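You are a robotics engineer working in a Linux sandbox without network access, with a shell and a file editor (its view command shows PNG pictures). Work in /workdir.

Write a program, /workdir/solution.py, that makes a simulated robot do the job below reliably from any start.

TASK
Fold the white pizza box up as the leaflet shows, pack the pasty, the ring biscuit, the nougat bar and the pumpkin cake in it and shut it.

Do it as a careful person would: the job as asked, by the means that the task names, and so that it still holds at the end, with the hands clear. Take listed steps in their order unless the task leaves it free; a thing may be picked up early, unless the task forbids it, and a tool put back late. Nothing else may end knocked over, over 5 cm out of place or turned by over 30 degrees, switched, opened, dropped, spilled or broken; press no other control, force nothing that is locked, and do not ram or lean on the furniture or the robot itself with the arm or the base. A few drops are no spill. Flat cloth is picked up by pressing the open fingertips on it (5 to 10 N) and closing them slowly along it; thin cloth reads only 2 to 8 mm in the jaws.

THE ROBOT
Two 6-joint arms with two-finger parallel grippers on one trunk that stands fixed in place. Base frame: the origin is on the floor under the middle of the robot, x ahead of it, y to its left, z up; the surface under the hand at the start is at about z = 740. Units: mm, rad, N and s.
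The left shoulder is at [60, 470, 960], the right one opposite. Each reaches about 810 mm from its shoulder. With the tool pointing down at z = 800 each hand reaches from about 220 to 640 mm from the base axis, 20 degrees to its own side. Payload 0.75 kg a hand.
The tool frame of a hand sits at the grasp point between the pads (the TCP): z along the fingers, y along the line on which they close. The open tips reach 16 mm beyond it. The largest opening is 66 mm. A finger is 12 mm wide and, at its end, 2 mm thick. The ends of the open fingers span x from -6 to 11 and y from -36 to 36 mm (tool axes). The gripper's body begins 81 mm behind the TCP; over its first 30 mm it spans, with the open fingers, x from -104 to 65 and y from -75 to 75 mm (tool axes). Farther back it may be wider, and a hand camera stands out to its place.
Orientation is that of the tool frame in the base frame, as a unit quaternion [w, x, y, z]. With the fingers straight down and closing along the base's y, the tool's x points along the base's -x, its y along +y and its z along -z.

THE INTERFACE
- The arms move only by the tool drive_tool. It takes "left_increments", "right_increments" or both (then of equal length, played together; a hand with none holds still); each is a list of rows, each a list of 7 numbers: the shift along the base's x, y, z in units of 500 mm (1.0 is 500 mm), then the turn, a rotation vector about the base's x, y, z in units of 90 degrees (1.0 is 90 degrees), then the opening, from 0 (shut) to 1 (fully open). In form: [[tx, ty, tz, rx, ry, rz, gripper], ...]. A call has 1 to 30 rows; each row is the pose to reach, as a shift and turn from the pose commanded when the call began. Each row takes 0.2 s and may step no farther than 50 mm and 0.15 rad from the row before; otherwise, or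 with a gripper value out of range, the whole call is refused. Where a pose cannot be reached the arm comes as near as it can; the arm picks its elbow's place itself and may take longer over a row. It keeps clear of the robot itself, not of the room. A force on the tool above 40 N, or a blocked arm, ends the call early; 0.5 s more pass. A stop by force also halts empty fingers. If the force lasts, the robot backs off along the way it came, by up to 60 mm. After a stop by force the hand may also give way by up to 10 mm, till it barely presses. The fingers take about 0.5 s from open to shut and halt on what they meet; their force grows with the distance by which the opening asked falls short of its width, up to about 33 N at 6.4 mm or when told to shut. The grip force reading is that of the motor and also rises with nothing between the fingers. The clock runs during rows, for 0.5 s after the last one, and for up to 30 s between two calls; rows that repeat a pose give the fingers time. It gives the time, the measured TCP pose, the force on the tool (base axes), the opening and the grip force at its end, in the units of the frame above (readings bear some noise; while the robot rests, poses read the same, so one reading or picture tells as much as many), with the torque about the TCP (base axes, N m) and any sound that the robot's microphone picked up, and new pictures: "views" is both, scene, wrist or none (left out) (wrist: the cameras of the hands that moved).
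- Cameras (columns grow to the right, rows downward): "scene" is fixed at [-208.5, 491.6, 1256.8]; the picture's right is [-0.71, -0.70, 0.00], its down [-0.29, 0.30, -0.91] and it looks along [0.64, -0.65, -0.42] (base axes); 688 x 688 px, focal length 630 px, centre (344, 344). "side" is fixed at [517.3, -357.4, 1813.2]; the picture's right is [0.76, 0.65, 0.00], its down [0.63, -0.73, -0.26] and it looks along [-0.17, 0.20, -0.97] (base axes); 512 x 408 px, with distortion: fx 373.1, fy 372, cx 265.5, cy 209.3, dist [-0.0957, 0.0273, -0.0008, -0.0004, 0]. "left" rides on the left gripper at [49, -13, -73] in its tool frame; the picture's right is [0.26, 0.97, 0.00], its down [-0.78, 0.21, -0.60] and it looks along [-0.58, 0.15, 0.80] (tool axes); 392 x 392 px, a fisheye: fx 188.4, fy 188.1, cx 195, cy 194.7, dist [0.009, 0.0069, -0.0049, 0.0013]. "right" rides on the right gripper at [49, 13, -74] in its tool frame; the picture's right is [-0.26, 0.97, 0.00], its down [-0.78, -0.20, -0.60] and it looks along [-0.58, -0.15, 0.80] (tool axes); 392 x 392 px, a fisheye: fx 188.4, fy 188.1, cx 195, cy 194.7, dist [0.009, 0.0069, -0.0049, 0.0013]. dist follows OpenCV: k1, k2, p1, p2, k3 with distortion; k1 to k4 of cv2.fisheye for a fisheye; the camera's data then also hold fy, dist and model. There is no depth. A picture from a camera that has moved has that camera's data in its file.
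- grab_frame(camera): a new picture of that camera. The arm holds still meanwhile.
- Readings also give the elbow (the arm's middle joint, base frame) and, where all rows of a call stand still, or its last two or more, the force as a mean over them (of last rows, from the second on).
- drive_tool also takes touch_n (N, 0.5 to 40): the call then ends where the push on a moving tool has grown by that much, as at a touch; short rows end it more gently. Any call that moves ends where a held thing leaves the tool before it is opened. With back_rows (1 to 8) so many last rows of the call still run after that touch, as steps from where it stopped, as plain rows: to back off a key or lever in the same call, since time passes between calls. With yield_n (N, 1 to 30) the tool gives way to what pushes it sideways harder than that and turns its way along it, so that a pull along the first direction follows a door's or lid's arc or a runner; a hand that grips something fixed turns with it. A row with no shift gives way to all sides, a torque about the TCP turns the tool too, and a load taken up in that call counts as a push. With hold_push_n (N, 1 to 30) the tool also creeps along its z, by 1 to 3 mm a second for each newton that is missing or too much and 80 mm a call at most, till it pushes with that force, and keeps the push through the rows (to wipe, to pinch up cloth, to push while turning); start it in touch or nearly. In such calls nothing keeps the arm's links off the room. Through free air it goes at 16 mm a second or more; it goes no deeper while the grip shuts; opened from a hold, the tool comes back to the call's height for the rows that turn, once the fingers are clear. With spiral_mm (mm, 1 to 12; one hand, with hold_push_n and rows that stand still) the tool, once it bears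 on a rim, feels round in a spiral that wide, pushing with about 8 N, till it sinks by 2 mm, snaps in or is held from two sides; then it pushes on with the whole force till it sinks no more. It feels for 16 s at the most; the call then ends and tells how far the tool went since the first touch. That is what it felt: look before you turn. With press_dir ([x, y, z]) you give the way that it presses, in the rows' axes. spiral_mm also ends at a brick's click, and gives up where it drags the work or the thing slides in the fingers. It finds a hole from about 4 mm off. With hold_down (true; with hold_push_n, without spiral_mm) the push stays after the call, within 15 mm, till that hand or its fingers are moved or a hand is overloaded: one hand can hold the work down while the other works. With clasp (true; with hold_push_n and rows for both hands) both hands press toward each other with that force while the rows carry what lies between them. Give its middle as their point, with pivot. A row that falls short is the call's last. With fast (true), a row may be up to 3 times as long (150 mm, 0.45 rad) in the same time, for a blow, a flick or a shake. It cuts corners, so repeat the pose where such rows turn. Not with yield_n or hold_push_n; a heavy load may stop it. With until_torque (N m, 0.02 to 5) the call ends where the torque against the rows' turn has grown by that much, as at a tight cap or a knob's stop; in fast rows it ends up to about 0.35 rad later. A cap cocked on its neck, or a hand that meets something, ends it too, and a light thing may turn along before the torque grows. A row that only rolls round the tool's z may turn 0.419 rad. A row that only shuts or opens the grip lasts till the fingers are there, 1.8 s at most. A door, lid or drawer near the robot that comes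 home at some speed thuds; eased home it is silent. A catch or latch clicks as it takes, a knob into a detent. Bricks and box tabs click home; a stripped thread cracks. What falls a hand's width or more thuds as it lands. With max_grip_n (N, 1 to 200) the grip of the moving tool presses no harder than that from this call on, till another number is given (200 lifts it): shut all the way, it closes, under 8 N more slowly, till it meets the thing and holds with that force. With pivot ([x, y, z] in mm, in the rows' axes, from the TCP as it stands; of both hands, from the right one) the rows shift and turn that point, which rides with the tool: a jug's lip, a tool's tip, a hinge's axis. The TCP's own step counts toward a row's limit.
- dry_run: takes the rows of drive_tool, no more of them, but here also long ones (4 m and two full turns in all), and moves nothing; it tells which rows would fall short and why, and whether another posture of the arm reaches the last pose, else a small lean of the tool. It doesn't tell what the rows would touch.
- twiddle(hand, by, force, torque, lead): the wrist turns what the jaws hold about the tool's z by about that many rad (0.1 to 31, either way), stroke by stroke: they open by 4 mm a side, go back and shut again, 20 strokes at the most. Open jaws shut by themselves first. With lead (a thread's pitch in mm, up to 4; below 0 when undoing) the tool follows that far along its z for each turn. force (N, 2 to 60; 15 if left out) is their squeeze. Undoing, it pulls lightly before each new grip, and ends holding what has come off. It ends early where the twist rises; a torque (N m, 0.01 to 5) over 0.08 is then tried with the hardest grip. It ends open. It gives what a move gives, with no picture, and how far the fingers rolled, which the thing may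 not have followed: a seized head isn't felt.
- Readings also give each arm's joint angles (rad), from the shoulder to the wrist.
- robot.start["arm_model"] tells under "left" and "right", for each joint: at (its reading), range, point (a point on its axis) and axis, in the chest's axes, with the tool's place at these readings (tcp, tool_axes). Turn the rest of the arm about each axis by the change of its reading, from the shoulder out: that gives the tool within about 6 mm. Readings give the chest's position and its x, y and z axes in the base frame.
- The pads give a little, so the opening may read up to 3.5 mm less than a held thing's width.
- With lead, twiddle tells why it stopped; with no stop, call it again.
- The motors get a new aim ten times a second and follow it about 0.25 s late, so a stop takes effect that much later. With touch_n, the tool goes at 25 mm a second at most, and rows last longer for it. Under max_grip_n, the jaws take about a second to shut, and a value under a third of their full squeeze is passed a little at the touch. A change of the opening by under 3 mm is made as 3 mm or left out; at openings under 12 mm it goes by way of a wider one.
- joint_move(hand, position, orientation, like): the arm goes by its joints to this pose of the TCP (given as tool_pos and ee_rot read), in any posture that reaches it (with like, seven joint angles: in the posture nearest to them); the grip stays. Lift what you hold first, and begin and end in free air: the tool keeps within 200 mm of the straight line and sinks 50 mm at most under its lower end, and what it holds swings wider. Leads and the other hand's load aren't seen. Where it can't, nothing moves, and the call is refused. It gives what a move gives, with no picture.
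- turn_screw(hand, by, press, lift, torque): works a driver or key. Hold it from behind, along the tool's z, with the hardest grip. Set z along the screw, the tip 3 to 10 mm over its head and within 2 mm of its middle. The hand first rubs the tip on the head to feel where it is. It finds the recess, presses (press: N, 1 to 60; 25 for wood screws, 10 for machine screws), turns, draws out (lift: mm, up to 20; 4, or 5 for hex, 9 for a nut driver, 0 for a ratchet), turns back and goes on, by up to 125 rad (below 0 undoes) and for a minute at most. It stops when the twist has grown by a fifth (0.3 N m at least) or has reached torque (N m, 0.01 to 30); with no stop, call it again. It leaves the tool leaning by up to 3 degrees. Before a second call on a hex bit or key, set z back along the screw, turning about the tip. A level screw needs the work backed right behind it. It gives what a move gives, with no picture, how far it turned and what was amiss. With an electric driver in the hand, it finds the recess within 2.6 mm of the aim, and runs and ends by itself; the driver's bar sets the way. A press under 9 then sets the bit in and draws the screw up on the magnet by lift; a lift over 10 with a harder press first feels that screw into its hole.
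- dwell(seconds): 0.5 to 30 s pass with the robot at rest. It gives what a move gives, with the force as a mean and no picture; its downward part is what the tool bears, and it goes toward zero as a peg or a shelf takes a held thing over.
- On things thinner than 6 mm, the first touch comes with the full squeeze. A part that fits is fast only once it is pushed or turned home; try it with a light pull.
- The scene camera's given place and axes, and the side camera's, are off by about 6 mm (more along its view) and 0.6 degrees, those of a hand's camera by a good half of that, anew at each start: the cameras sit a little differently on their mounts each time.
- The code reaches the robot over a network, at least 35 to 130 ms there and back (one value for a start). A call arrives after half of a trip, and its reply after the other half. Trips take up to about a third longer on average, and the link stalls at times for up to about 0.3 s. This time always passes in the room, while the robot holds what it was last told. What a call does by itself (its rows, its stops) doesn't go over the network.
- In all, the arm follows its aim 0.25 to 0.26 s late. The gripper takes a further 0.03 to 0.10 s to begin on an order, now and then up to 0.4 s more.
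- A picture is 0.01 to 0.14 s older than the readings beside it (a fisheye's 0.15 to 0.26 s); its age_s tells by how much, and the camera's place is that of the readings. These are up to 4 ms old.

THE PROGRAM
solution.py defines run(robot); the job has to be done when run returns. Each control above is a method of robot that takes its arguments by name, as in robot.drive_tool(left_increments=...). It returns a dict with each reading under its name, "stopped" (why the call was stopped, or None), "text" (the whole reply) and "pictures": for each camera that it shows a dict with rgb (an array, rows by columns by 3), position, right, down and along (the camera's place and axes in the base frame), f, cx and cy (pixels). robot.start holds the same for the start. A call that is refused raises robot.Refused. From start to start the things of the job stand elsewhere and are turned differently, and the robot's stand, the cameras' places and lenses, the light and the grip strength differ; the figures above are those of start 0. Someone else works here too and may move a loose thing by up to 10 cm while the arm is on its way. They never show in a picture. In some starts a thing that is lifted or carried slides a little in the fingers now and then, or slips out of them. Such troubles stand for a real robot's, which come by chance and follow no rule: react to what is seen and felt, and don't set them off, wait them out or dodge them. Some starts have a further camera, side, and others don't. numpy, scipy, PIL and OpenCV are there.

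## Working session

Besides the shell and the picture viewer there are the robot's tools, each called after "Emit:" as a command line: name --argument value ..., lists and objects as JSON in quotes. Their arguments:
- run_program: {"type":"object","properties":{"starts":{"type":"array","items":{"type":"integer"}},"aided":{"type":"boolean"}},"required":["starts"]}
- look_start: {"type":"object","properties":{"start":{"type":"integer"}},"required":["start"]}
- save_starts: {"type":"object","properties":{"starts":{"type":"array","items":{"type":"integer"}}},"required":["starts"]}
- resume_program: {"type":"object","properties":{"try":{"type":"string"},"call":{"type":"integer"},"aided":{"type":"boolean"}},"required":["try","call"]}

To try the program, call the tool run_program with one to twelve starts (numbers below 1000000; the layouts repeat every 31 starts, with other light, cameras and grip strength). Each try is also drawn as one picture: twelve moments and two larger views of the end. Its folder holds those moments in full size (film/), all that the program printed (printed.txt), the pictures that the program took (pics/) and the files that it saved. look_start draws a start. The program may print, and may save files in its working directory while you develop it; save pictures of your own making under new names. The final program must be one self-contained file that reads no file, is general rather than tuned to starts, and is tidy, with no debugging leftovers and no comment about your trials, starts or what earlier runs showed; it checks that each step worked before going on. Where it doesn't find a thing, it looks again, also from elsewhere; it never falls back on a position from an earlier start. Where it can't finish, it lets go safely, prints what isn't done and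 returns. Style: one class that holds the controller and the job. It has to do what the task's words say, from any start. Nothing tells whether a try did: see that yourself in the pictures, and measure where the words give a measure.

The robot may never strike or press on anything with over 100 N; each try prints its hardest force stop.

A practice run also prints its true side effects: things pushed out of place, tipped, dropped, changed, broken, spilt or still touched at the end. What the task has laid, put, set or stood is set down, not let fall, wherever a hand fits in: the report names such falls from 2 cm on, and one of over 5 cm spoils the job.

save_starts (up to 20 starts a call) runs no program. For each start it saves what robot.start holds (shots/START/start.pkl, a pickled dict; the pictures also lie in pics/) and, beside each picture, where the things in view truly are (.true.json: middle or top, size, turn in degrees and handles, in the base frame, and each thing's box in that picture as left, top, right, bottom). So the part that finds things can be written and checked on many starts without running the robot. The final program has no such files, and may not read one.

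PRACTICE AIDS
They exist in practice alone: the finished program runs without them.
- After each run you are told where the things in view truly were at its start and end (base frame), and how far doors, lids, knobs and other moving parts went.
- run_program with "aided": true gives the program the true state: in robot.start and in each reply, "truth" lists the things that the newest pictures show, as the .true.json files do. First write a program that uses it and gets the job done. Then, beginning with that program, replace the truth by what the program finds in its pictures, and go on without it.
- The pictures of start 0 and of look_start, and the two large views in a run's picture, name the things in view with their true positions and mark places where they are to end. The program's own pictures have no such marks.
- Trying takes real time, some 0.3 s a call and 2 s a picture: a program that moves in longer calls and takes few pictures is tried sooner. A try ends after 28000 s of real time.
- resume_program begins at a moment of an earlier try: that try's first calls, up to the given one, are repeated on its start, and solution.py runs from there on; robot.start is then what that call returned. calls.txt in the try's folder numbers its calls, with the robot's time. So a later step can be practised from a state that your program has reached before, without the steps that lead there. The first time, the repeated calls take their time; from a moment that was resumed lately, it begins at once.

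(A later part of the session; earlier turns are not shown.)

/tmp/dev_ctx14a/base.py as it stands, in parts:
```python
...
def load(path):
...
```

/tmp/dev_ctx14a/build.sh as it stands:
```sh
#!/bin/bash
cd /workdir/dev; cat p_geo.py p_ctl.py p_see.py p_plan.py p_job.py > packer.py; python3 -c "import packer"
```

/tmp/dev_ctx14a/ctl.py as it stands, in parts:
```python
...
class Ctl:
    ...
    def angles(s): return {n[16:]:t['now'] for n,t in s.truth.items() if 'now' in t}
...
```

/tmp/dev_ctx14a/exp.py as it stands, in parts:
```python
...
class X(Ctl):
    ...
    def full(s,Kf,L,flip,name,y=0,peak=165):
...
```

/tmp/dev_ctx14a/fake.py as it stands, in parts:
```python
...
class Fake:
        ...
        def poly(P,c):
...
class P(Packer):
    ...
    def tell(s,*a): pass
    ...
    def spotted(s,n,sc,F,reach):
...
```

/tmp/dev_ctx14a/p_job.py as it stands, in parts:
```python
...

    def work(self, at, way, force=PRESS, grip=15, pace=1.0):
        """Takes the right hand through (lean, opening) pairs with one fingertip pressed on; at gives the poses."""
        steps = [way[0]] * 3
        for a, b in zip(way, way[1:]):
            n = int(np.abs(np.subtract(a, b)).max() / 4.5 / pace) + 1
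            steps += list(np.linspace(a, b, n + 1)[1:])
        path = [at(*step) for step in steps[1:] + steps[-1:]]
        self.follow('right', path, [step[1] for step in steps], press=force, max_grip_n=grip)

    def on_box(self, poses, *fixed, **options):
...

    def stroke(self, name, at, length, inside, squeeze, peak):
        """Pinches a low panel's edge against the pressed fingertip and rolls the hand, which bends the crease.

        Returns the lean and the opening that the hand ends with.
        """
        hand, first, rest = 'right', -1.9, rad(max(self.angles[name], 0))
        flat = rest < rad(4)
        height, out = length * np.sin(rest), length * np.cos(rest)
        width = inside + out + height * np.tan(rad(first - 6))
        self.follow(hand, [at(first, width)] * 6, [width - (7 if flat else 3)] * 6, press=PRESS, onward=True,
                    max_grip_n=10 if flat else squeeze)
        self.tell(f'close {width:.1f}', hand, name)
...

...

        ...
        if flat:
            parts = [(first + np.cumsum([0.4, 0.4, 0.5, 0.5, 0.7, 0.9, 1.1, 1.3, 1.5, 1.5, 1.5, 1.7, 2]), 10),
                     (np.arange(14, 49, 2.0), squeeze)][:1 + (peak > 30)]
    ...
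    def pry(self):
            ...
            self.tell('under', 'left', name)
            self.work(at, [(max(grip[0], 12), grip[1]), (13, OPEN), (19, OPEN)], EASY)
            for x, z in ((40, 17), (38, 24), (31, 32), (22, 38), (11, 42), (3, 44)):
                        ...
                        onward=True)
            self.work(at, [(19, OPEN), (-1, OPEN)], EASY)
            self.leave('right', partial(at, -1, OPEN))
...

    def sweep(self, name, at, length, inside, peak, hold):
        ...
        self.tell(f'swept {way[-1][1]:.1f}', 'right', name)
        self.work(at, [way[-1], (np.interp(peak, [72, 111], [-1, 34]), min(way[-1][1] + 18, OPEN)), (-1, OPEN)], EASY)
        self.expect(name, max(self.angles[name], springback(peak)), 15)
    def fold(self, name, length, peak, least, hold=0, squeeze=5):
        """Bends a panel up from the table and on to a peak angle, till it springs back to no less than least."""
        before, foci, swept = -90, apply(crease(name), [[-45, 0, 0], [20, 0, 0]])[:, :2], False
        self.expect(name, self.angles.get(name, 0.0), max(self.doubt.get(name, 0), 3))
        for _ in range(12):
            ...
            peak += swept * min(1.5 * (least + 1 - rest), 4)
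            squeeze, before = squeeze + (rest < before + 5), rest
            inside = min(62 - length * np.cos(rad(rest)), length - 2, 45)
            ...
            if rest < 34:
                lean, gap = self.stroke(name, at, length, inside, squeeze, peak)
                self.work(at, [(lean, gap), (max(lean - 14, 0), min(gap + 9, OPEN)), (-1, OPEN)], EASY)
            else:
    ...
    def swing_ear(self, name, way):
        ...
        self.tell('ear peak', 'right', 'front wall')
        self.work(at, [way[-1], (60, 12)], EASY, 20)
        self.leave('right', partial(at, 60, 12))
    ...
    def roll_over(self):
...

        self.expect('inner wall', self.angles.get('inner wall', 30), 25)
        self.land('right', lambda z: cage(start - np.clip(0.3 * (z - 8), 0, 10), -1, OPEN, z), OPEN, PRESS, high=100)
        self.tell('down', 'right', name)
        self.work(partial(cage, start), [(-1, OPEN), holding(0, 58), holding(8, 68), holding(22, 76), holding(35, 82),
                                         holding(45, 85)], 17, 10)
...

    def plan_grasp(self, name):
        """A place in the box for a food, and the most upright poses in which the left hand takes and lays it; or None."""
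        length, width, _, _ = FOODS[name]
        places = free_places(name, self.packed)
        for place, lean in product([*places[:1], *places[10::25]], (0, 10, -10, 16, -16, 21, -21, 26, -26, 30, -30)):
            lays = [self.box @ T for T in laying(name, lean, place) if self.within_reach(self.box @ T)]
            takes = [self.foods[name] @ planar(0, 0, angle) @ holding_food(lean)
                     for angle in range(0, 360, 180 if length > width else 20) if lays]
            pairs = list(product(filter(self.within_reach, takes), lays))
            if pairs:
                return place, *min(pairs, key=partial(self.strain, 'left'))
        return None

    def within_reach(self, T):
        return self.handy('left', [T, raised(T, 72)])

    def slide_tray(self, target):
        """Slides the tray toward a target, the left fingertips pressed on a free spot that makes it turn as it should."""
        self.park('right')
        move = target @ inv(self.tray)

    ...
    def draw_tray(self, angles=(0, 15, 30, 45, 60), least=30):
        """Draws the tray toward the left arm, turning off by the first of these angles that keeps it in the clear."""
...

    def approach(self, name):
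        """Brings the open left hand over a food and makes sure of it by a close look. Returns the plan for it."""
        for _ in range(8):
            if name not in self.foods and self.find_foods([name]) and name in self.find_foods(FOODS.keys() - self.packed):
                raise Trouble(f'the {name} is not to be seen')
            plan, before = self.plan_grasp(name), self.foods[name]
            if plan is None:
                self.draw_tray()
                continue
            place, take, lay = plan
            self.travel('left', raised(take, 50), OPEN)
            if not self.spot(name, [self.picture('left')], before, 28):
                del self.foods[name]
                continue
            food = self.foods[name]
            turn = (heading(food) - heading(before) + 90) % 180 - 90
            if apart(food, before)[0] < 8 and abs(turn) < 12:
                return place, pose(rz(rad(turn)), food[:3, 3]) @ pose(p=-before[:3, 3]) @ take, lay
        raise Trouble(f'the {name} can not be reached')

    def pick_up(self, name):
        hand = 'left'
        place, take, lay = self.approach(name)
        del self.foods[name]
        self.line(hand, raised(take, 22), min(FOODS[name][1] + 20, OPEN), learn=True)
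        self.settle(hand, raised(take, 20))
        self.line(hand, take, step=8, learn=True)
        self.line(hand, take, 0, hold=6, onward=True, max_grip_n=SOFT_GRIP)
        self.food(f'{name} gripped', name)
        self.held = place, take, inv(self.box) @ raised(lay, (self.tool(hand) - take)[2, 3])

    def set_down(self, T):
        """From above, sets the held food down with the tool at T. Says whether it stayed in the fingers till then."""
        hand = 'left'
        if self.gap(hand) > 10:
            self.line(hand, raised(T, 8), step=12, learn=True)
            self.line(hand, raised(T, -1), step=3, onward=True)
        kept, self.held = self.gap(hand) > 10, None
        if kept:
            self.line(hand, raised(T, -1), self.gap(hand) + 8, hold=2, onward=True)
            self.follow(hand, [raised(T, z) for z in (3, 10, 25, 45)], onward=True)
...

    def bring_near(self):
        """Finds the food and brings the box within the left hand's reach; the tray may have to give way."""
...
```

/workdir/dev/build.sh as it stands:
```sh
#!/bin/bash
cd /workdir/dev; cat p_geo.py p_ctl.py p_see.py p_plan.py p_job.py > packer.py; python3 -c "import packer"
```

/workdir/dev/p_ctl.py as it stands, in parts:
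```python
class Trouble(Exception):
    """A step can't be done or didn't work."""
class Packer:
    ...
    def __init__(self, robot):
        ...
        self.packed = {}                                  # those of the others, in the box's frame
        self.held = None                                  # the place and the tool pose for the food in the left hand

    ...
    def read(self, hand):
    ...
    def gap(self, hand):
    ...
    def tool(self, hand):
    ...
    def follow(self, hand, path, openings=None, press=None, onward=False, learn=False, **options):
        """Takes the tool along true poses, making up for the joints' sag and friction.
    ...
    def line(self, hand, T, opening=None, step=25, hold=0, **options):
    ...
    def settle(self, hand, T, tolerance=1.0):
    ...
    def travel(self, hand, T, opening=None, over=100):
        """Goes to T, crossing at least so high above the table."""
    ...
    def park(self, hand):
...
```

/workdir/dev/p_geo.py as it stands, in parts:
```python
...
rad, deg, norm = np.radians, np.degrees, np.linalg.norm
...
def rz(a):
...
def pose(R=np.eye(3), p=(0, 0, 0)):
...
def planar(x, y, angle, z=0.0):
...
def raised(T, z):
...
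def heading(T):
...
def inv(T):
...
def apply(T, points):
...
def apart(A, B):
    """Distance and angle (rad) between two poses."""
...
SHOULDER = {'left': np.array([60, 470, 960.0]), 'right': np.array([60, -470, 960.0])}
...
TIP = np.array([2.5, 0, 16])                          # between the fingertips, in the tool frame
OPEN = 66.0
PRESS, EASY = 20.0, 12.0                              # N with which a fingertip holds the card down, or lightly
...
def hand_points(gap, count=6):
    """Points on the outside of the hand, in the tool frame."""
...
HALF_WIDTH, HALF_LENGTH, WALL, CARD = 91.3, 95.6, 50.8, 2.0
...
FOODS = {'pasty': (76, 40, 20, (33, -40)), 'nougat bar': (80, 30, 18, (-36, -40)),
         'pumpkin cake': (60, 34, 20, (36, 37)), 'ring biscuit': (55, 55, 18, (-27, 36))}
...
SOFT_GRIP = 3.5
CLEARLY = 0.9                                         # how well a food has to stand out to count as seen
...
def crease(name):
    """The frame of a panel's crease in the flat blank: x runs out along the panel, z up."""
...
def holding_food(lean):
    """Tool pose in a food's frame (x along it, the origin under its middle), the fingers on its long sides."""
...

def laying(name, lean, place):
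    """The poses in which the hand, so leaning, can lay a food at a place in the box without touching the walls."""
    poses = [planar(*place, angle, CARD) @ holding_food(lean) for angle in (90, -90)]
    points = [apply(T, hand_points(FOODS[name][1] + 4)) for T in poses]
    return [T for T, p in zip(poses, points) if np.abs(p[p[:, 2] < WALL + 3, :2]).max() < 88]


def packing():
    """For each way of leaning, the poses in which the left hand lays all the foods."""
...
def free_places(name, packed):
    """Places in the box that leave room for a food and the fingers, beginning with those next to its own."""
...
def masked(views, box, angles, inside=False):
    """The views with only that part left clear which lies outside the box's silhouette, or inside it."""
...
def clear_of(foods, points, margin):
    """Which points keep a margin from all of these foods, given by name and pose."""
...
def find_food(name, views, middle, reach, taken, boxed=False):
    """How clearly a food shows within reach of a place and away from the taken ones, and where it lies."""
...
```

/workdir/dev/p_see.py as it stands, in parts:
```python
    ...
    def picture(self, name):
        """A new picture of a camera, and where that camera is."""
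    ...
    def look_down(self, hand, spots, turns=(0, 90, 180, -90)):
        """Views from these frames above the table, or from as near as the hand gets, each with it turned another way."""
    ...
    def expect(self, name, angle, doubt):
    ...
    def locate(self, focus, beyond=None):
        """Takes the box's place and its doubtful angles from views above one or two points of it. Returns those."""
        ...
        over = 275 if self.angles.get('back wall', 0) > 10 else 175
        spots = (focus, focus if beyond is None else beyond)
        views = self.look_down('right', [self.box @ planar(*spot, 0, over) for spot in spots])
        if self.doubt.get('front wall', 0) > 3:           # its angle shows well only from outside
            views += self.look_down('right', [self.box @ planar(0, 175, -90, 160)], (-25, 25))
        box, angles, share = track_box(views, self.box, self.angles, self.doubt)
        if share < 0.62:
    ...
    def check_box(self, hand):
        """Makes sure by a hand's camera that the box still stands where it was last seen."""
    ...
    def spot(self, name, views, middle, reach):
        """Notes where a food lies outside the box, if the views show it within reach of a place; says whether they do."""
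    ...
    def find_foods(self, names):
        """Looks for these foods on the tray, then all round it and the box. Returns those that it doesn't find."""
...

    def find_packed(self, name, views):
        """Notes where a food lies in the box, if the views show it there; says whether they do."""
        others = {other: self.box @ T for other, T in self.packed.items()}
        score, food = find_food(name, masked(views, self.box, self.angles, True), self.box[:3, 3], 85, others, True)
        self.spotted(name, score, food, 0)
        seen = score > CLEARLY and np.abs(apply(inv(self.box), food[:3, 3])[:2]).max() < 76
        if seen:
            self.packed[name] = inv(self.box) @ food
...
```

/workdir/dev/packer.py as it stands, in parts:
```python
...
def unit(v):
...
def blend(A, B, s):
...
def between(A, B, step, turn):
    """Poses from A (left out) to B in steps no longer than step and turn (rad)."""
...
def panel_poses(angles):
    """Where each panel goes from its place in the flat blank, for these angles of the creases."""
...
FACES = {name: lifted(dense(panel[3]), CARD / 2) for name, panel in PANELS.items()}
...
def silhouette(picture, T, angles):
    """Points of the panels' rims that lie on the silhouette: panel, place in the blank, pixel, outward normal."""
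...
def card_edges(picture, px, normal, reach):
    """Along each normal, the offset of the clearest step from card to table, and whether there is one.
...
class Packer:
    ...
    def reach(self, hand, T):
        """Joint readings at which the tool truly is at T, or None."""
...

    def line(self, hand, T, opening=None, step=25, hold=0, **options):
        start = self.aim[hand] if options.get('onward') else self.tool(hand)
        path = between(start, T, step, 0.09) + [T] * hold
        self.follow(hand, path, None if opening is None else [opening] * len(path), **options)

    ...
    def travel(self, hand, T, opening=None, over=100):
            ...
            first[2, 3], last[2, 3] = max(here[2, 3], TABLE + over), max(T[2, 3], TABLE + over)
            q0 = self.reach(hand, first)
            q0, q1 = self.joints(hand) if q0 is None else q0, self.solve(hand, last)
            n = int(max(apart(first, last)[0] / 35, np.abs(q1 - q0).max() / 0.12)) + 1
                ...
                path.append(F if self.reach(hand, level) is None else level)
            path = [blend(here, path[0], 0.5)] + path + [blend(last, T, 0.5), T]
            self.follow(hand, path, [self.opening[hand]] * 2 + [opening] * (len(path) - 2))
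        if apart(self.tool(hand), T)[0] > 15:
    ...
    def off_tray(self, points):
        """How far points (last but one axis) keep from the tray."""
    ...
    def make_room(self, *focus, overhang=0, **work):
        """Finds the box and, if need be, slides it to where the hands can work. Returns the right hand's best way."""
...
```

```bash
cd /workdir/runs; grep -A75 "== folding the right lid wing" 098_start362/full.txt | grep "^close\|^roll" | cut -c1-120 | head -8;  grep -A175 "== folding the right lid wing" 098_start362/full.txt | grep -A16 "^loc 830" | cut -c1-120; echo; echo "first pinches on flat panels: count of fails"; cat > /tmp/p.py <<'E'
import glob,re,collections
for f in sorted(glob.glob('/workdir/runs/09[78]_start*/full.txt')):
    step=None;out=collections.OrderedDict()
    for l in open(f):
        if l.startswith('=='): step=''.join(w[0] for w in l.split()[1:] if w!='the')
        m=re.match(r'down [\d.]+ rest (-?\d+)',l)
        if m: out.setdefault(step,[]).append(m[1])
    print(f.split('/')[-2][4:],*[k+':'+','.join(v) for k,v in out.items()])
E
python /tmp/p.py
```

```text
close 62.0 [-18.2   3.6   2.9] [42.3  3.7  1. ] g 60.5 8.7 F [-4. -2. 20.] K-0 L0 Lw96 Rw1 P0 box [ 387.7 -255.6] 24
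roll 12 60.0 [-18.6   3.4   3.2] [35.7  3.7 14.4] g 55.4 0.0 F [-1. -1. 18.] K-0 L0 Lw96 Rw0 P0 box [ 387.4 -255.7] 24
close 62.0 [-18.7   1.4   2.8] [42.6  1.4  0.7] g 61.3 8.5 F [-2.  1. 17.] K-0 L0 Lw96 Rw0 P0 box [ 386.4 -255.7] 24
roll 12 60.7 [-19.    1.5   3.1] [36.1  1.8 14.5] g 56.2 0.2 F [-0.  1. 18.] K-0 L0 Lw96 Rw0 P0 box [ 386.  -255.7] 24
close 62.0 [-19.    2.6   2.6] [41.9  3.1  0.5] g 61.0 8.3 F [-5. -2. 22.] K-0 L0 Lw96 Rw0 P0 box [ 385.1 -255.8] 24
roll 12 60.5 [-18.7   2.1   3.1] [35.5  2.4 14.6] g 55.4 0.0 F [-4. -1. 20.] K-0 L0 Lw96 Rw0 P0 box [ 385.1 -256.3] 24
close 62.0 [-19.6   1.1   2.6] [42.   1.2  0.7] g 61.6 8.4 F [-4. -1. 22.] K-0 L0 Lw96 Rw0 P0 box [ 385.  -256.2] 24
roll 12 61.0 [-19.    1.    3.1] [35.7  1.  14.6] g 55.9 0.0 F [-3. -0. 18.] K-0 L0 Lw96 Rw0 P0 box [ 384.1 -256.4] 24
loc 830 [-0.2 -0.2  0.4] 0.85 Rw0>-3
check 832 right 70 1.00
down 18.1 rest -3 [-19.3   0.6   3. ] [46.6  1.   0.6] g 65.9 1.2 F [2. 2. 9.] K-0 L0 Lw96 Rw0 P0 box [ 376.1 -259.4] 22
close 62.0 [-19.5   1.1   2.6] [42.1  1.8  0.4] g 61.6 9.0 F [-4. -2. 24.] K-0 L0 Lw96 Rw0 P0 box [ 375.2 -259.5] 22
roll 12 61.0 [-19.5   0.8   3. ] [35.2  1.3 14.5] g 55.9 0.1 F [-2.  1. 19.] K-0 L0 Lw96 Rw0 P0 box [ 374.4 -260.2] 22
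loc 842 [-1.  -0.6  0.4] 0.88 Rw0>-3
check 844 right 70 1.00
down 18.1 rest -3 [-17.2   0.4   2.8] [48.1  0.7  0.8] g 65.3 2.0 F [ 3. -0. 10.] K-0 L0 Lw96 Rw0 P0 box [ 375.  -259.7]
close 62.0 [-16.7   0.4   2.5] [42.7  0.7  0.7] g 59.4 8.8 F [-6. -1. 22.] K-0 L0 Lw96 Rw0 P0 box [ 374.1 -260.4] 22
roll 12 58.9 [-17.4   0.6   2.9] [34.9  1.1 14.1] g 53.5 0.0 F [-5.  1. 19.] K-0 L0 Lw96 Rw0 P0 box [ 373.9 -260.6] 21
loc 855 [-0.4  0.1  0.3] 0.85 Rw0>-3
check 857 right 69 1.00
down 18.2 rest -3 [-19.5   1.1   2.8] [46.3  1.6  0.6] g 65.9 0.2 F [ 1. -2.  7.] K-0 L0 Lw96 Rw0 P0 box [ 375.6 -260.3]
close 62.1 [-18.9   1.2   2.6] [42.3  1.7  0.5] g 61.3 8.3 F [-5. -0. 21.] K-0 L0 Lw96 Rw0 P0 box [ 375.  -260.4] 22
roll 12 60.7 [-19.2   1.8   3. ] [35.3  2.1 14.2] g 55.6 0.1 F [-4.  1. 20.] K-0 L0 Lw96 Rw0 P0 box [ 374.6 -260.3] 22
loc 867 [-0.4 -0.3  0.4] 0.85 Rw0>-3
check 869 right 68 1.00

first pinches on flat panels: count of fails
start310 flsu:0,8,32,54 frsu:0,6,28,47,70 ctofw:34,60,73 ffwu:0,10,27 fllwi:0,-4,-0,37,71 frlwi:0,1,9,37,70 flfi:0,8,34
start312 flsu:0,12,35,66 frsu:-3,16,31,52 ctofw:32,44,69 ffwu:0,24 fllwi:0,-0,39,73 frlwi:0,6,41,73 flfi:0,2,31
start313 frsu:0,7,29,49 flsu:0,8,32,52 ctofw:29,46,68 ffwu:0,3,4,24,35 fllwi:0,-2,34,59 frlwi:0,-2,-2,-1,36,70 flfi:0,11,34
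start316
start319 flsu:0,7,31,53 frsu:0,2,27,48,70 ctofw:35,60,77 ffwu:0,23,35 fllwi:0,13,43,77 frlwi:0,4,35,75 flfi:0,34
start320 frsu:0,2,26,46,74,75 flsu:0,15,27,49 ctofw:32,46,67 ffwu:0,22,33 fllwi:0,7,39,77 frlwi:0,-3,-3,7,43,73 flfi:0,21
start323 flsu:0,21,44,69 frsu:0,10,33,51 ctofw:34,42,67 ffwu:0,32
start334 flsu:0,12,30,48,70 frsu:0,26,48 ctofw:32,47,73 ffwu:0,12,25 fllwi:0,4,41 frlwi:0,32,53,75 flfi:0,5,8,15,22,33,48
start345
start347
start353 flsu:0,10,33,54 frsu:0,4,29,50 ctofw:34,66,76 ffwu:0,9,35 fllwi:0,4,41,71 frlwi:0,33,57 flfi:0,12,39
start355 flsu:0,2,24,47,69 frsu:0,2,28,48,75 ctofw:29,41,73 ffwu:0,16,45 fllwi:0,0,36,67 frlwi:0,9,37,75 flfi:0,6,37
start356 flsu:0,28,47,70 frsu:0,4,28,49 ctofw:34,45,67 ffwu:0,17,32,38 fllwi:0,5,40,75 frlwi:0,34,56 flfi:0,3,31,58
start357 flsu:0,20,32,56 frsu:0,-0,26,46,70 ctofw:30,43,70 ffwu:0,15,35 fllwi:0,22,42,74 frlwi:0,8,44,76 flfi:0,33,63
start359 flsu:0,8,32,52 frsu:0,9,30,49 ctofw:37,70 ffwu:0,23,39 fllwi:0,4,37,69 frlwi:0,33,59 flfi:0,31,62
start360 flsu:0,9,33,54 frsu:0,2,26,47,69 ctofw:32,44,67 ffwu:0,23,40 fllwi:0,1,38,71 frlwi:0,36,75 flfi:0,1,6,37
start361 flsu:0,11,33,51 frsu:0,4,29,51 ctofw:36,69 ffwu:0,15,23,29,13,28,15,17,29,26,29,19,26,23,32,41 fllwi:0,5,40,72 frlwi:0,32,59 flfi:0,34
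start362 frsu:0,1,6,26,48 flsu:0,1,4,29,50 ctofw:30,43,68 ffwu:0,13,40 fllwi:0,-0,36,74 frlwi:0,-2,-2,-3,-2,-3,-2,-3,-2,-2,-2,-2,-2,-2,-3,-3,-3,-3,-2,2,24,51,77 flfi:0,4,32,59
start364 flsu:0,15,37,66 frsu:0,3,30,50 ctofw:33,45,66,77 ffwu:0,21,34 fllwi:0,24,47,76 frlwi:0,-2,7,43,74 flfi:0,34,63
start366
```

```bash
cd /workdir/dev; python - <<'E'
def sub(f,*pairs):
    s=open(f).read()
    for a,b in pairs:
        assert s.count(a)==1,(f,a,s.count(a))
        s=s.replace(a,b)
    open(f,'w').write(s)
sub('p_see.py',('''        views = self.look_down('right', [self.box @ planar(*spot, 0, over) for spot in spots])
        if self.doubt.get('front wall', 0) > 3:           # its angle shows well only from outside
            views += self.look_down('right', [self.box @ planar(0, 175, -90, 160)], (-25, 25))
''','''        front = self.doubt.get('front wall', 0) > 3       # its angle shows well only from outside, against the lid's place
        views = self.look_down('right', [self.box @ planar(*spot, 0, over) for spot in [(0, -190)] * front + spots])
        views += self.look_down('right', [self.box @ planar(0, 175, -90, 160)] * front, (-25, 25))
'''),("spots = (focus, focus if beyond is None else beyond)","spots = [focus, focus if beyond is None else beyond]"))
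sub('p_geo.py',('''def laying(name, lean, place):
    """The poses in which the hand, so leaning, can lay a food at a place in the box without touching the walls."""
    poses = [planar(*place, angle, CARD) @ holding_food(lean) for angle in (90, -90)]
    points = [apply(T, hand_points(FOODS[name][1] + 4)) for T in poses]
    return [T for T, p in zip(poses, points) if np.abs(p[p[:, 2] < WALL + 3, :2]).max() < 88]
''','''def off_walls(T, opening):
    """Whether the hand, at a pose in the box's frame, keeps all inside or all outside the walls."""
    points = apply(T, hand_points(opening))
    out = np.abs(points[points[:, 2] < WALL + 3, :2]).max(1)
    return out.max() < 88 or out.min() > 101


def laying(name, lean, place, level=CARD):
    """The poses in which the hand, so leaning, can lay a food at a place in the box without touching the walls."""
    poses = [planar(*place, angle, level) @ holding_food(lean) for angle in (90, -90)]
    return [T for T in poses if off_walls(T, FOODS[name][1] + 4)]
'''))
s=open('p_job.py').read()
a=s.index('    def plan_grasp(');b=s.index('    def within_reach(')
s=s[:a]+'''    def plan_grasp(self, name):
        """The most upright poses in which the left hand takes a food and lays it in the box, or None.

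        Its own place comes first, then other free ones, then the top of the food that took its place.
        """
        length, width, _, own = FOODS[name]
        free, opening = free_places(name, self.packed), min(width + 20, OPEN)
        places = [(place, CARD) for place in (*free[:1], *free[10::25])] + [(own, CARD + 21)] * bool(self.packed)
        others = {other: self.box @ T for other, T in self.packed.items()}
        for (place, level), lean in product(places, (0, 10, -10, 16, -16, 21, -21, 26, -26, 30, -30)):
            lays = [self.box @ T for T in laying(name, lean, place, level) if self.within_reach(self.box @ T)]
            takes = [self.foods[name] @ planar(0, 0, angle) @ holding_food(lean)
                     for angle in range(0, 360, 180 if length > width else 20) if lays]
            takes = [T for T in takes if off_walls(inv(self.box) @ T, opening) and self.within_reach(T)
                     and clear_of(others, apply(T, TIP + [[0, opening / 2, 0], [0, -opening / 2, 0]]), 4).all()]
            if takes:
                return min(product(takes, lays), key=partial(self.strain, 'left'))
        return None

'''+s[b:]
a=s.index('    def approach(');b=s.index('    def bring_near(')
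s=s[:a]+'''    def approach(self, name):
        """Brings the open left hand over a food and makes sure of it by a close look. Returns the plan for it."""
        for _ in range(8):
            if name not in self.foods and self.find_foods([name]) and name in self.find_foods(FOODS.keys() - self.packed):
                raise Trouble(f'the {name} is not to be seen')
            plan, before = self.plan_grasp(name), self.foods[name]
            if plan is None:
                if self.off_tray(before[None, :3, 3]) > 0 or norm((SHOULDER['left'] - before[:3, 3])[:2]) < 400:
                    break
                self.draw_tray()
                continue
            take, lay = plan
            self.travel('left', raised(take, 50), OPEN)
            if not self.spot(name, [self.picture('left')], before, 28):
                del self.foods[name]
                continue
            food = self.foods[name]
            turn = (heading(food) - heading(before) + 90) % 180 - 90
            if apart(food, before)[0] < 8 and abs(turn) < 12:
                return pose(rz(rad(turn)), food[:3, 3]) @ pose(p=-before[:3, 3]) @ take, lay
        self.foods.pop(name, None)
        raise Trouble(f'the {name} can not be reached')

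    def pick_up(self, name, take, lay):
        hand, opening = 'left', min(FOODS[name][1] + 20, OPEN)
        del self.foods[name]
        self.travel(hand, raised(take, 50), opening)
        self.line(hand, raised(take, 22), learn=True)
        self.settle(hand, raised(take, 20))
        self.line(hand, take, step=8, learn=True)
        self.line(hand, take, 0, hold=6, onward=True, max_grip_n=SOFT_GRIP)
        self.food(f'{name} gripped', name)
        self.held = name, take, inv(self.box) @ raised(lay, (self.tool(hand) - take)[2, 3])
        self.line(hand, raised(take, 72), onward=True)

    def set_down(self, T):
        """From above, sets the held food down with the tool at T. Says whether it stayed in the fingers till then."""
        hand, opening = 'left', min(FOODS[self.held[0]][1] + 12, OPEN)
        if self.gap(hand) > 10:
            self.line(hand, raised(T, 8), step=12, learn=True)
            self.line(hand, raised(T, -1), step=3, onward=True)
        kept, self.held = self.gap(hand) > 10, None
        if kept:
            self.line(hand, raised(T, -1), max(opening, self.gap(hand) + 8), hold=4, onward=True)
            self.follow(hand, [raised(T, z) for z in (3, 10, 25, 45)], onward=True)
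        self.line(hand, raised(T, 72), OPEN, hold=1, onward=True)
        return kept

    def pack(self, name):
        """Moves a food into the box; if it slips out on the way, finds it and takes it again."""
        if self.wary:
            self.make_room((0, 0), overhang=45, left=packing())
        plan = None
        for _ in range(6):
            self.park('right')
            if not self.held:
                self.pick_up(name, *(plan or self.approach(name)))
            lay, plan = self.held[2], None
            self.travel('left', raised(self.box @ lay, 70), over=92)
            self.check_box('left')
            kept = self.set_down(self.box @ lay)
            self.food(f'kept {kept}', name)
            food = self.find_packed(name, [self.picture('left')] if kept else self.locate((0, 0)))
            if food is None and kept:
                food = self.find_packed(name, self.locate((0, 0)))
            if food is None and self.find_foods([name]) and kept:
                food = self.box @ planar(*lay[:2, 3], 90)
            if food is not None and not kept:             # it fell into the box, but has to lie in its place
                self.foods[name] = raised(food, CARD)
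                plan = self.plan_grasp(name)
            if food is not None and plan is None:
                self.foods.pop(name, None)
                self.packed[name] = inv(self.box) @ food
                return
        raise Trouble(f'the {name} keeps slipping out of the fingers')

'''+s[b:]
open('p_job.py','w').write(s)
s=open('p_see.py').read()
a=s.index('    def find_packed(')
s=s[:a]+'''    def find_packed(self, name, views):
        """Where the views show a food in the box, or None."""
        others = {other: self.box @ T for other, T in self.packed.items()}
        score, food = find_food(name, masked(views, self.box, self.angles, True), self.box[:3, 3], 85, others, True)
        self.spotted(name, score, food, 0)
        return food if score > CLEARLY and np.abs(apply(inv(self.box), food[:3, 3])[:2]).max() < 76 else None
'''
open('p_see.py','w').write(s)
sub('p_ctl.py',("# the place and the tool pose for the food in the left hand","# the food in the left hand, and its poses to take and lay it"))
sub('p_job.py',
('''    def work(self, at, way, force=PRESS, grip=15, pace=1.0):''','''    def work(self, at, way, force=PRESS, grip=15, pace=1.0, onward=False):'''),
('''        self.follow('right', path, [step[1] for step in steps], press=force, max_grip_n=grip)
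''','''        self.follow('right', path, [step[1] for step in steps], press=force, onward=onward, max_grip_n=grip)

    def ease(self, at, way):
        """Like work, but pressing lightly, to let go of a panel."""
        self.work(at, way, EASY, onward=True)
'''),
("self.work(at, [(max(grip[0], 12), grip[1]), (13, OPEN), (19, OPEN)], EASY)","self.ease(at, [(max(grip[0], 12), grip[1]), (13, OPEN), (19, OPEN)])"),
("self.work(at, [(19, OPEN), (-1, OPEN)], EASY)","self.ease(at, [(19, OPEN), (-1, OPEN)])"),
("self.work(at, [way[-1], (np.interp(peak, [72, 111], [-1, 34]), min(way[-1][1] + 18, OPEN)), (-1, OPEN)], EASY)","self.ease(at, [way[-1], (np.interp(peak, [72, 111], [-1, 34]), min(way[-1][1] + 18, OPEN)), (-1, OPEN)])"),
("self.work(at, [(lean, gap), (max(lean - 14, 0), min(gap + 9, OPEN)), (-1, OPEN)], EASY)","self.ease(at, [(lean, gap), (max(lean - 14, 0), min(gap + 9, OPEN)), (-1, OPEN)])"),
("self.work(at, [way[-1], (60, 12)], EASY, 20)","self.ease(at, [way[-1], (60, 12)])"),
('''    def stroke(self, name, at, length, inside, squeeze, peak):''','''    def stroke(self, name, at, length, inside, squeeze, peak, slips=0):'''),
('''        Returns the lean and the opening that the hand ends with.
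        """
        hand, first, rest = 'right', -1.9, rad(max(self.angles[name], 0))
        flat = rest < rad(4)
''','''        After slips of the edge, it pinches harder and at other leans. Returns the last lean and opening.
        """
        hand, rest = 'right', rad(max(self.angles[name], 0))
        first, flat = -1.9 if slips < 2 else (-2.8, -1.1)[slips % 2], rest < rad(4)
        squeeze, firm = squeeze + min(slips, 4), 10 + min(slips, 5)
'''),
("max_grip_n=10 if flat else squeeze)","max_grip_n=firm if flat else squeeze)"),
("1.5, 1.5, 1.5, 1.7, 2]), 10),","1.5, 1.5, 1.5, 1.7, 2]), firm),"),
("        before, foci, swept = -90, apply(crease(name), [[-45, 0, 0], [20, 0, 0]])[:, :2], False\n","        foci, before, slips, swept = apply(crease(name), [[-45, 0, 0], [20, 0, 0]])[:, :2], -90, 0, False\n"),
("squeeze, before = squeeze + (rest < before + 5), rest","slips, before = slips + (rest < before + 5), rest"),
("lean, gap = self.stroke(name, at, length, inside, squeeze, peak)","lean, gap = self.stroke(name, at, length, inside, squeeze, peak, slips)"),
('''        self.expect('inner wall', self.angles.get('inner wall', 30), 25)
''','''        self.expect(name, 65, 40)
        self.expect('inner wall', 45, 40)
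'''),
)
E
grep -n "slips\|before" p_job.py | head -20; sh build.sh; cat fake.py | head -120
```

```text
35:    def stroke(self, name, at, length, inside, squeeze, peak, slips=0):
38:        After slips of the edge, it pinches harder and at other leans. Returns the last lean and opening.
41:        first, flat = -1.9 if slips < 2 else (-2.8, -1.1)[slips % 2], rest < rad(4)
42:        squeeze, firm = squeeze + min(slips, 4), 10 + min(slips, 5)
122:        foci, before, slips, swept = apply(crease(name), [[-45, 0, 0], [20, 0, 0]])[:, :2], -90, 0, False
130:            slips, before = slips + (rest < before + 5), rest
138:                lean, gap = self.stroke(name, at, length, inside, squeeze, peak, slips)
347:            plan, before = self.plan_grasp(name), self.foods[name]
349:                if self.off_tray(before[None, :3, 3]) > 0 or norm((SHOULDER['left'] - before[:3, 3])[:2]) < 400:
355:            if not self.spot(name, [self.picture('left')], before, 28):
359:            turn = (heading(food) - heading(before) + 90) % 180 - 90
360:            if apart(food, before)[0] < 8 and abs(turn) < 12:
361:                return pose(rz(rad(turn)), food[:3, 3]) @ pose(p=-before[:3, 3]) @ take, lay
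391:        """Moves a food into the box; if it slips out on the way, finds it and takes it again."""
454:        before, flap = self.on_box(before_wall), self.on_box(on_flap)
466:        self.follow('left', [before(*step) for step in ((15, 45), (30, 65), (38, 92), (34, 15 + 4.2 * gape))]
475:        self.follow('left', [before(*step) for step in ((-8, 62), (0, 65), (10, 72), (25, 85))], onward=True)
484:        turn = self.make_room((0, 0), right=ways, left={0: [before_wall(4, 36, 40), on_flap(28, 55), on_flap(12, 124)]})
485:        behind, before = self.on_box(behind_lid, turn), self.on_box(before_wall)
487:        self.travel('left', before(16, 70, 40), 60)
"""crude stand-in for the robot: exact kinematics, painted pictures"""
import os,sys,pickle,time,traceback
os.environ['OMP_NUM_THREADS']=os.environ['OPENBLAS_NUM_THREADS']='1'
from packer import *
cv2.setNumThreads(1);np.set_printoptions(precision=1,suppress=True,linewidth=200)
M=pickle.load(open('/workdir/dev/maps.pkl','rb'));S0=pickle.load(open('/workdir/shots/0/start.pkl','rb'))
COL={'pasty':(240,150,70),'nougat bar':(240,205,165),'pumpkin cake':(230,110,50),'ring biscuit':(245,230,205)}
class Fake:
    class Refused(Exception): pass
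    def __init__(s,k,slip):
        s.start=S0;s.box,s.edge,s.leaflet,s.tray=M[k];s.A={};s.slip=slip;s.held=None;s.rng=np.random.default_rng(k)
        tr=pickle.load(open('/workdir/dev/foods.pkl','rb'))[k];s.foods={n:planar(*tr[n]['centre'][:2],tr[n]['yaw'],744) for n in FOODS}
        t=tr['baking sheet'];s.tray=planar(*t['centre'][:2],t['yaw']+90,TABLE);s.tray0=s.tray
        p=Packer(s);s.mount=p.mount;s.cmd=dict(p.command);s.q={h:p.joints(h) for h in SIGN};s.g={h:66. for h in SIGN};s.calls=0
    def reply(s):
        r={'stopped':None,'text':'','t':0};s.calls+=1
        for h in SIGN:
            T=forward(h,s.q[h]);x,y,z,w=Rotation.from_matrix(T[:3,:3]).as_quat()
            r.update({h+'_tool_pos':T[:3,3],h+'_ee_rot':[w,x,y,z],h+'_finger_gap':s.g[h],h+'_joint angles':np.insert(s.q[h],2,0)})
        return r
    def put(s,h,T):
        s.cmd[h]=T;q=inverse(h,T)
        if q is not None: s.q[h]=q+SAG*levers(h,q)
    def joint_move(s,hand,position,orientation,like):
        w,x,y,z=orientation;s.put(hand,pose(Rotation.from_quat([x,y,z,w]).as_matrix(),position));return s.reply()
    def dwell(s,seconds): return s.reply()
    def drive_tool(s,**k):
        for h in SIGN:
            T0=s.cmd[h]
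            for r in k.get(h+'_increments',[]):
                r=np.array(r);s.put(h,pose(rexp(r[3:6]*np.pi/2)@T0[:3,:3],T0[:3,3]+r[:3]*500));g=r[6]*66;T=forward(h,s.q[h])
                if h=='left':
                    if not s.held and g==0 and s.g[h]>25:
                        for n,F in s.foods.items():
                            if norm(F[:3,3]-T[:3,3])<24: s.held=n,inv(T)@F
                    if s.held:
                        n=s.held[0];F=s.foods[n]=T@s.held[1]
                        free=np.abs(np.abs(apply(inv(s.box),F[:3,3])[:2]).max()-92)>42 and all(norm(F[:2,3]-G[:2,3])>65 for m,G in s.foods.items() if m!=n)
                        if g>FOODS[n][1] or (T[2,3]>800 and free and s.rng.random()<s.slip):
                            if g==0: s.out.append('SLIP')
                            s.foods[n]=planar(*F[:2,3],heading(F)+(g==0)*s.rng.normal(0,20),743);s.held=None
                        else: g=FOODS[n][1]
                s.g[h]=g
        return s.reply()
    def grab_frame(s,camera):
        p=dict(S0['pictures'][camera]);C=inv(forward(camera,s.q[camera])@s.mount[camera]) if camera in SIGN else inv(camera_pose(p))
        im=np.zeros(p['rgb'].shape,np.uint8)+np.uint8([205,150,85])
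        def poly(P,c):
            X=apply(C,P)
            if (X[:,2]>0).all(): cv2.fillPoly(im,[np.int32(project(p,X)*8)],c,cv2.LINE_AA,3)
        poly(apply(s.tray,dense(rectangle(*TRAY)+[0,0,7])),(130,110,65))
        for n,P in panel_poses(s.A).items(): poly(apply(s.box@P,FACES[n]),(250,250,240))
        for n,F in s.foods.items():
            g=np.array(list(product(range(-40,41),repeat=2)));g=g[food_shape(n,*g.T)]
            poly(apply(F,lifted(cv2.convexHull(np.int32(g))[:,0],11)),COL[n])
            if n[0]=='r': poly(apply(F,lifted(9*np.c_[np.cos(np.arange(7)),np.sin(np.arange(7))],11)),(110,95,60))
        p['rgb']=im;return dict(s.reply(),pictures={camera:p})
class P(Packer):
    truth={'baking sheet':{'centre':[0,0],'yaw':0}};n=0
    def say(s,*a):
        if a[0]=='again': s.robot.out.append(f'[{a[2]}]')
        elif a[0].startswith('poor'): s.robot.out.append(a[0])
    def tell(s,*a): pass
    food=located=checked=tell
    def spotted(s,n,sc,F,reach):
        if sc>CLEARLY and norm((F-s.robot.foods[n])[:2,3])>10: s.robot.out.append(f'FALSE:{n[:4]},{reach},{sc:.1f},{apply(inv(s.box),F[:3,3])[:2]},{apply(inv(s.box),s.robot.foods[n][:3,3])[:2]}')
    def expect(s,n,a,d):
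        super().expect(n,a,d);A=s.robot.A;w=sys._getframe(1).f_code.co_name
        if w=='stroke': A[n]=A.get(n,0)+20
        elif w=='sweep': A[n]=a+(6 if a>60 else 0)*(a<78 or a>88)
        elif w in('lock_front','raise_back','shut') or a in(87,38): A[n]=a
    def calibrate(s):
        for h in SIGN: s.synchronise(h)
        s.box=s.robot.box;s.park('left');return []
    def look_round(s,v):
        r=s.robot;s.edge=r.edge;s.leaflet=planar(999,0,0,TABLE) if r.leaflet is None else r.leaflet;s.seek_tray([]);s.park('left')
    def click(s,c): s.heard='click';super().click(c)
    def gape(s): return super().gape()-12
    def slide(s,way,wall,turn):
        b=s.box;super().slide(way,wall,turn);r=s.robot;G=s.box@inv(b);r.box=G@r.box;r.out.append(f'>{s.box[0,3]:.0f},{s.box[1,3]:.0f},{heading(s.box):.0f}')
        r.foods={n:(G@F if n in s.packed else F) for n,F in r.foods.items()}
    def slide_tray(s,t):
        b=s.tray;super().slide_tray(t);r=s.robot;G=t@inv(b)@b@planar(0,0,8)@inv(b);r.out.append(f'T{apart(t,b)[0]:.0f}')
        r.foods={n:(G@F if np.abs(apply(inv(r.tray),F[:3,3])[:2]/[145,85]).max()<1 and n not in s.packed else F) for n,F in r.foods.items()};r.tray=G@r.tray
    def attempt(s,f):
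        s.robot.out.append(getattr(getattr(f,'func',f),'__name__')[:2]);super().attempt(f)
def one(a):
    k,slip=a;r=Fake(k,slip);r.out=[];p=P(r);t=time.time()
    import io,contextlib;b=io.StringIO()
    try:
        with contextlib.redirect_stdout(b): p.run()
    except Exception: b.write(traceback.format_exc()[-700:])
    ins=sum(np.abs(apply(inv(r.box),F[:3,3])[:2]).max()<75 for F in r.foods.values())
    o=r.out;o=[x for i,x in enumerate(o) if len(x)>2 or (i+1<len(o) and len(o[i+1])>2)]
    return f"{k} in{ins} tray{apart(r.tray,r.tray0)[0]:.0f} {' '.join(o)} {b.getvalue().strip().replace('The box is folded, packed and shut.','OK')} {time.time()-t:.0f}s"
if __name__=='__main__':
    from multiprocessing import Pool
    for s in Pool(2).imap(one,[(int(k),float(sys.argv[1])) for k in sys.argv[2:]]): print(s,flush=True)
```

```bash
cd /workdir/dev; python - <<'E'
s=open('p_job.py').read()
blk='''        self.expect(name, 65, 40)
        self.expect('inner wall', 45, 40)
'''
s=s.replace(blk,'')
s=s.replace('''OPEN, PRESS, high=100)
        self.tell('down', 'right', name)
''','''OPEN, PRESS, high=100)
'''+blk+'''        self.tell('down', 'right', name)
''')
open('p_job.py','w').write(s)
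E
sh build.sh; timeout 560 python fake.py 0.05 0 1 2 3 4 5 6 7 8 9 10 11 16 20
```

```text
0 in4 tray3 fo >400,-256,5 pr >380,-304,-10 lo >380,-196,-5 fo >350,-316,20 fo poor 0.61 ra >400,-196,5 br T130 [the box is not where it was] [the box is not where it was] >350,-76,15 pa SLIP SLIP SLIP SLIP pa [the box is not where it was] [the box is not where it was] SLIP pa SLIP pa SLIP SLIP pu [the box is not where it was] [the box is not where it was] >400,-196,5 T128 OK 50s
1 in3 tray0 fo >400,-208,-8 pr >400,-244,-10 nu >380,-196,-5 fo >410,-124,-15 fo >400,-196,-0 poor 0.58 br [the box is not where it was] [the box is not where it was] >340,-88,25 pa SLIP pa [the box is not where it was] SLIP [the box is not where it was] pa SLIP [the pasty can not be reached] [the pasty can not be reached] [the pasty can not be reached] [the pasty can not be reached] Stopped while packing the pasty: the pasty can not be reached. Not done: packing the pasty, shutting the box. 43s
2 in4 tray0 fo >380,-316,0 lo >380,-196,-5 fo >390,-100,-10 fo >390,-196,-0 poor 0.58 br [the box is not where it was] [the box is not where it was] >320,-76,5 pa [the box is not where it was] [the box is not where it was] pa [the box is not where it was] SLIP [the box is not where it was] pa SLIP SLIP OK 37s
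3 in4 tray130 fo >430,-268,-5 lo >400,-208,0 fo >430,-244,25 ra >400,-196,0 br T130 [the box is not where it was] [the box is not where it was] >370,-64,15 pa SLIP pa SLIP [the box is not where it was] [the box is not where it was] pu [the box is not where it was] [the box is not where it was] [the right hand can not reach [346.  28. 928.]] [the right hand can not reach [346.  28. 928.]] Stopped while putting the tray back: the right hand can not reach [346.  28. 928.]. Not done: shutting the box. 33s
4 in4 tray4 pr >410,-244,-10 lo >400,-196,-0 fo >430,-244,25 ra >400,-196,5 br T130 [the box is not where it was] [the box is not where it was] >350,-76,15 pa [the box is not where it was] SLIP [the box is not where it was] pu [the box is not where it was] [the box is not where it was] >400,-196,5 T130 OK 37s
5 in0 tray130 lo >400,-196,-0 fo >440,-136,-15 poor 0.62 fo poor 0.61 br T130 [the right hand can not reach [ 541. -147.  920.]] [the right hand can not reach [ 541. -148.  920.]] [the right hand can not reach [ 541. -148.  921.]] [the right hand can not reach [ 541. -148.  920.]] Stopped while bringing the box within reach: the right hand can not reach [ 541. -148.  920.]. Not done: packing the pasty, packing the nougat bar, packing the pumpkin cake, packing the ring biscuit, shutting the box. 37s
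6 in4 tray0 fo >400,-196,5 pr >400,-244,-10 lo >400,-196,-0 fo >430,-244,25 ra >400,-196,5 br [the box is not where it was] [the box is not where it was] >350,-76,15 pa SLIP SLIP pa [the box is not where it was] SLIP [the box is not where it was] OK 36s
7 in1 tray0 fo >380,-268,-13 fo >400,-268,5 pr >390,-268,-10 lo >400,-220,0 fo >430,-172,-25 poor 0.62 fo >400,-196,5 br [the box is not where it was] [the box is not where it was] >350,-76,15 pa SLIP SLIP pa SLIP SLIP [the box is not where it was] [the box is not where it was] SLIP [the ring biscuit is not to be seen] [the ring biscuit is not to be seen] Stopped while packing the ring biscuit: the ring biscuit is not to be seen. Not done: packing the nougat bar, packing the pumpkin cake, packing the ring biscuit, shutting the box. 44s
8 in0 tray0 fo >400,-196,5 pr >400,-244,-10 lo >400,-196,0 fo >440,-136,-15 poor 0.62 fo poor 0.61 br [the right hand can not reach [ 541. -147.  920.]] [the right hand can not reach [ 541. -148.  920.]] [the right hand can not reach [ 541. -148.  921.]] [the right hand can not reach [ 541. -148.  920.]] Stopped while bringing the box within reach: the right hand can not reach [ 541. -148.  920.]. Not done: packing the pasty, packing the nougat bar, packing the pumpkin cake, packing the ring biscuit, shutting the box. 37s
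9 in0 tray0 fo >450,-196,-18 sw >400,-196,5 pr >410,-244,-10 lo >400,-196,-0 fo >430,-244,25 ra >400,-196,5 br [the box is not where it was] [the box is not where it was] >350,-76,15 pa SLIP SLIP [the pasty can not be reached] [the pasty can not be reached] [the pasty can not be reached] >350,-76,15 [the pasty can not be reached] Stopped while packing the pasty: the pasty can not be reached. Not done: packing the pasty, packing the nougat bar, packing the pumpkin cake, packing the ring biscuit, shutting the box. 37s
10 in2 tray0 fo >400,-196,5 pr >400,-244,-10 lo >400,-196,0 fo >400,-256,25 ra >400,-196,5 br [the box is not where it was] [the box is not where it was] >350,-76,15 pa [the box is not where it was] [the left hand can not reach [314. -46. 926.]] [the left hand can not reach [314. -46. 926.]] [the left hand can not reach [314. -46. 926.]] Stopped while packing the ring biscuit: the left hand can not reach [314. -46. 926.]. Not done: packing the nougat bar, packing the pumpkin cake, packing the ring biscuit, shutting the box. 29s
11 in4 tray2 fo >320,-220,19 fo >400,-304,0 lo >400,-196,0 fo >350,-340,15 fo poor 0.62 ra >400,-196,0 br T130 [the box is not where it was] [the box is not where it was] >350,-76,15 pa SLIP pa [the box is not where it was] SLIP [the box is not where it was] SLIP SLIP SLIP SLIP SLIP [the ring biscuit keeps slipping out of the fingers] >350,-76,15 pa SLIP pa SLIP pu [the box is not where it was] [the box is not where it was] >400,-196,5 T130 OK 56s
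16 in4 tray2 sw >400,-196,5 pr >400,-244,-10 lo >400,-196,0 fo >430,-244,25 ra >400,-196,5 br [the box is not where it was] [the box is not where it was] >350,-76,15 pa SLIP pa [the box is not where it was] SLIP [the box is not where it was] pa T47 pu T48 OK 42s
20 in4 tray0 pr >400,-244,-10 lo >400,-196,0 fo >400,-256,25 fo poor 0.62 ra >400,-196,5 br [the box is not where it was] [the box is not where it was] >350,-76,15 pa SLIP pa [the box is not where it was] SLIP [the box is not where it was] pa SLIP OK 39s
```

```bash
cd /workdir/dev; python - <<'E'
def sub(f,*pairs):
    s=open(f).read()
    for a,b in pairs:
        assert s.count(a)==1,(f,a,s.count(a))
        s=s.replace(a,b)
    open(f,'w').write(s)
sub('p_ctl.py',('''        path = between(start, T, step, 0.09) + [T] * hold
''','''        path = self.passable(hand, between(start, T, step, 0.09)) + [T] * hold
'''),('''    def line(self, hand''','''    def passable(self, hand, path):
        """A path without the poses on the way that are just out of reach."""
        return [T for T in path[:-1] if self.reach(hand, T) is not None] + path[-1:]

    def line(self, hand'''),
('''            q0 = self.reach(hand, first)
''','''            for _ in range(6):
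                last[:2, 3] += 15 * unit((SHOULDER[hand] - last[:3, 3])[:2]) * (self.reach(hand, last) is None)
            q0 = self.reach(hand, first)
'''),
("path = [blend(here, path[0], 0.5)] + path + [blend(last, T, 0.5), T]","path = self.passable(hand, [blend(here, path[0], 0.5)] + path + [blend(last, T, 0.5), T])"),
("[self.opening[hand]] * 2 + [opening] * (len(path) - 2))","[self.opening[hand] if i < 2 < len(path) else opening for i in range(len(path))])"))
sub('fake.py',("        for n,P in panel_poses(s.A).items(): poly(apply(s.box@P,FACES[n]),(250,250,240))\n","""        for d,P,n in sorted([(inv(C@s.box@P)[2,3]<1 and P[2,2]>-.8,P,n) for n,P in panel_poses(s.A).items()],key=lambda f:(apply(f[1],FACES[f[2]])[:,2].max()//20,f[0])): poly(apply(s.box@P,FACES[n]),(170,145,110) if d else (250,250,240))
"""))
E
sh build.sh; cat > t39.py <<'E'
"""check_box shares on real logs"""
import pickle,glob
from packer import *
R=[]
for d in sorted(glob.glob('/workdir/runs/098_start3[56]*')):
    if d.endswith(('366','361')): continue
    for e in pickle.load(open(d+'/log.pkl','rb')):
        if 'land' in e:
            p=dict(e['p']);p['smooth']=cv2.GaussianBlur(np.float32(p['rgb']),(0,0),.7);o=[]
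            for B in (e['box'],e['box']@planar(20,-20,3)):
                _,_,px,n=silhouette(p,inv(e['cam'])@B,e['angles']);o+=[len(px),card_edges(p,px,n,6)[1].mean() if len(px) else 1]
            R.append((d[-3:],e['n'],e['name'],'back wall' in e['angles'],*o))
for key in (('right',False),('right',True),('left',True)):
    S=[r for r in R if r[2:4]==key];A=np.array([r[4:] for r in S]);print(key,len(S),np.percentile(A[:,0],[0,10,50]),np.percentile(A[:,1],[0,2,10,50]).round(2),'moved',np.percentile(A[:,3],[50,80,95]).round(2),[(r[0],r[1],r[4],round(r[5],2)) for r in S if r[5]<.5])
E
python t39.py; python t31.py
```

```text
('right', False) 352 [32. 67. 98.] [0.42 0.58 0.71 0.99] moved [0.19 0.34 0.48] [('356', 621, 214, np.float64(0.5)), ('360', 450, 89, np.float64(0.42))]
('right', True) 13 [ 65.   99.4 105. ] [0.95 0.96 0.98 1.  ] moved [0.25 0.34 0.38] []
('left', True) 31 [49. 64. 87.] [0.61 0.68 0.78 0.85] moved [0.07 0.17 0.28] []
1262 box [[0.49, 0.55, 0.12], [1.61, 13.1, 0.36], [2.34, 23.6, 0.61]] share [0.16, 0.48, 0.57, 0.67, 0.85]
s 382 [-18.7  -2.1  -0.8   1.   14.7] rms 1.8 313/82:-7 364/81:-19 364/81:+15
F 87 [-71.9  -9.6  -1.2   1.4  13.4] rms 9.8 17/23:-7 312/41:-13 323/23:+6 323/44:-10 334/32:-8 361/26:-12 361/37:-14 361/41:-29 361/41:+9 361/45:+13 361/47:-18 361/51:-11 362/23:-9 364/84:-72
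A 109 [-14.4  -3.1  -0.6   1.2  34.7] rms 4.2 323/85:-14 323/34:+35 364/63:-13
K 39 [-34.7  -9.1  -1.7   4.5  13.1] rms 7.7 7/28:-10 310/82:-9 310/82:+10 310/82:+13 313/82:-35 313/82:+8 319/29:-6 319/89:-9 320/82:-13 320/82:+7
w 214 [-51.8  -5.4  -0.6   2.9  18.3] rms 7.9 11/9:-8 11/96:-7 17/96:-6 30/97:-8 5/9:-6 7/22:+6 7/97:-7 310/95:-32 310/89:-15 310/93:-33 310/89:-20 312/35:-35 313/31:-35 313/90:-15
P 91 [-51.3 -17.6   0.3   2.2  40.9] rms 15.3 310/48:-15 310/48:-15 313/48:+41 313/48:-31 313/48:+40 313/48:+17 313/48:+40 320/46:-15 320/46:+39 320/46:+33 334/36:-14 334/45:-12 334/68:-51 334/68:-15
93/1:639[-0.  17.8 -0.2] 93/1:643[-0.1 18.7 -0.2] 93/1:653[ 0.2 18.8 -0. ] 93/1:714[-0.1 21.7 -0.1] 93/1:724[-0.1 18.   0. ] 93/11:686[ 0.6 18.2  0.6] 93/11:699[ 0.6 22.6  1. ] 93/11:709[-0.5 17.2 -0.4] 93/11:771[-0.5 22.7 -0.4] 93/11:781[ 0.6 17.   0.3] 93/11:793[ 0.1 21.9  1.1] 93/17:703[ 0.2 19.5 -0.3]
```

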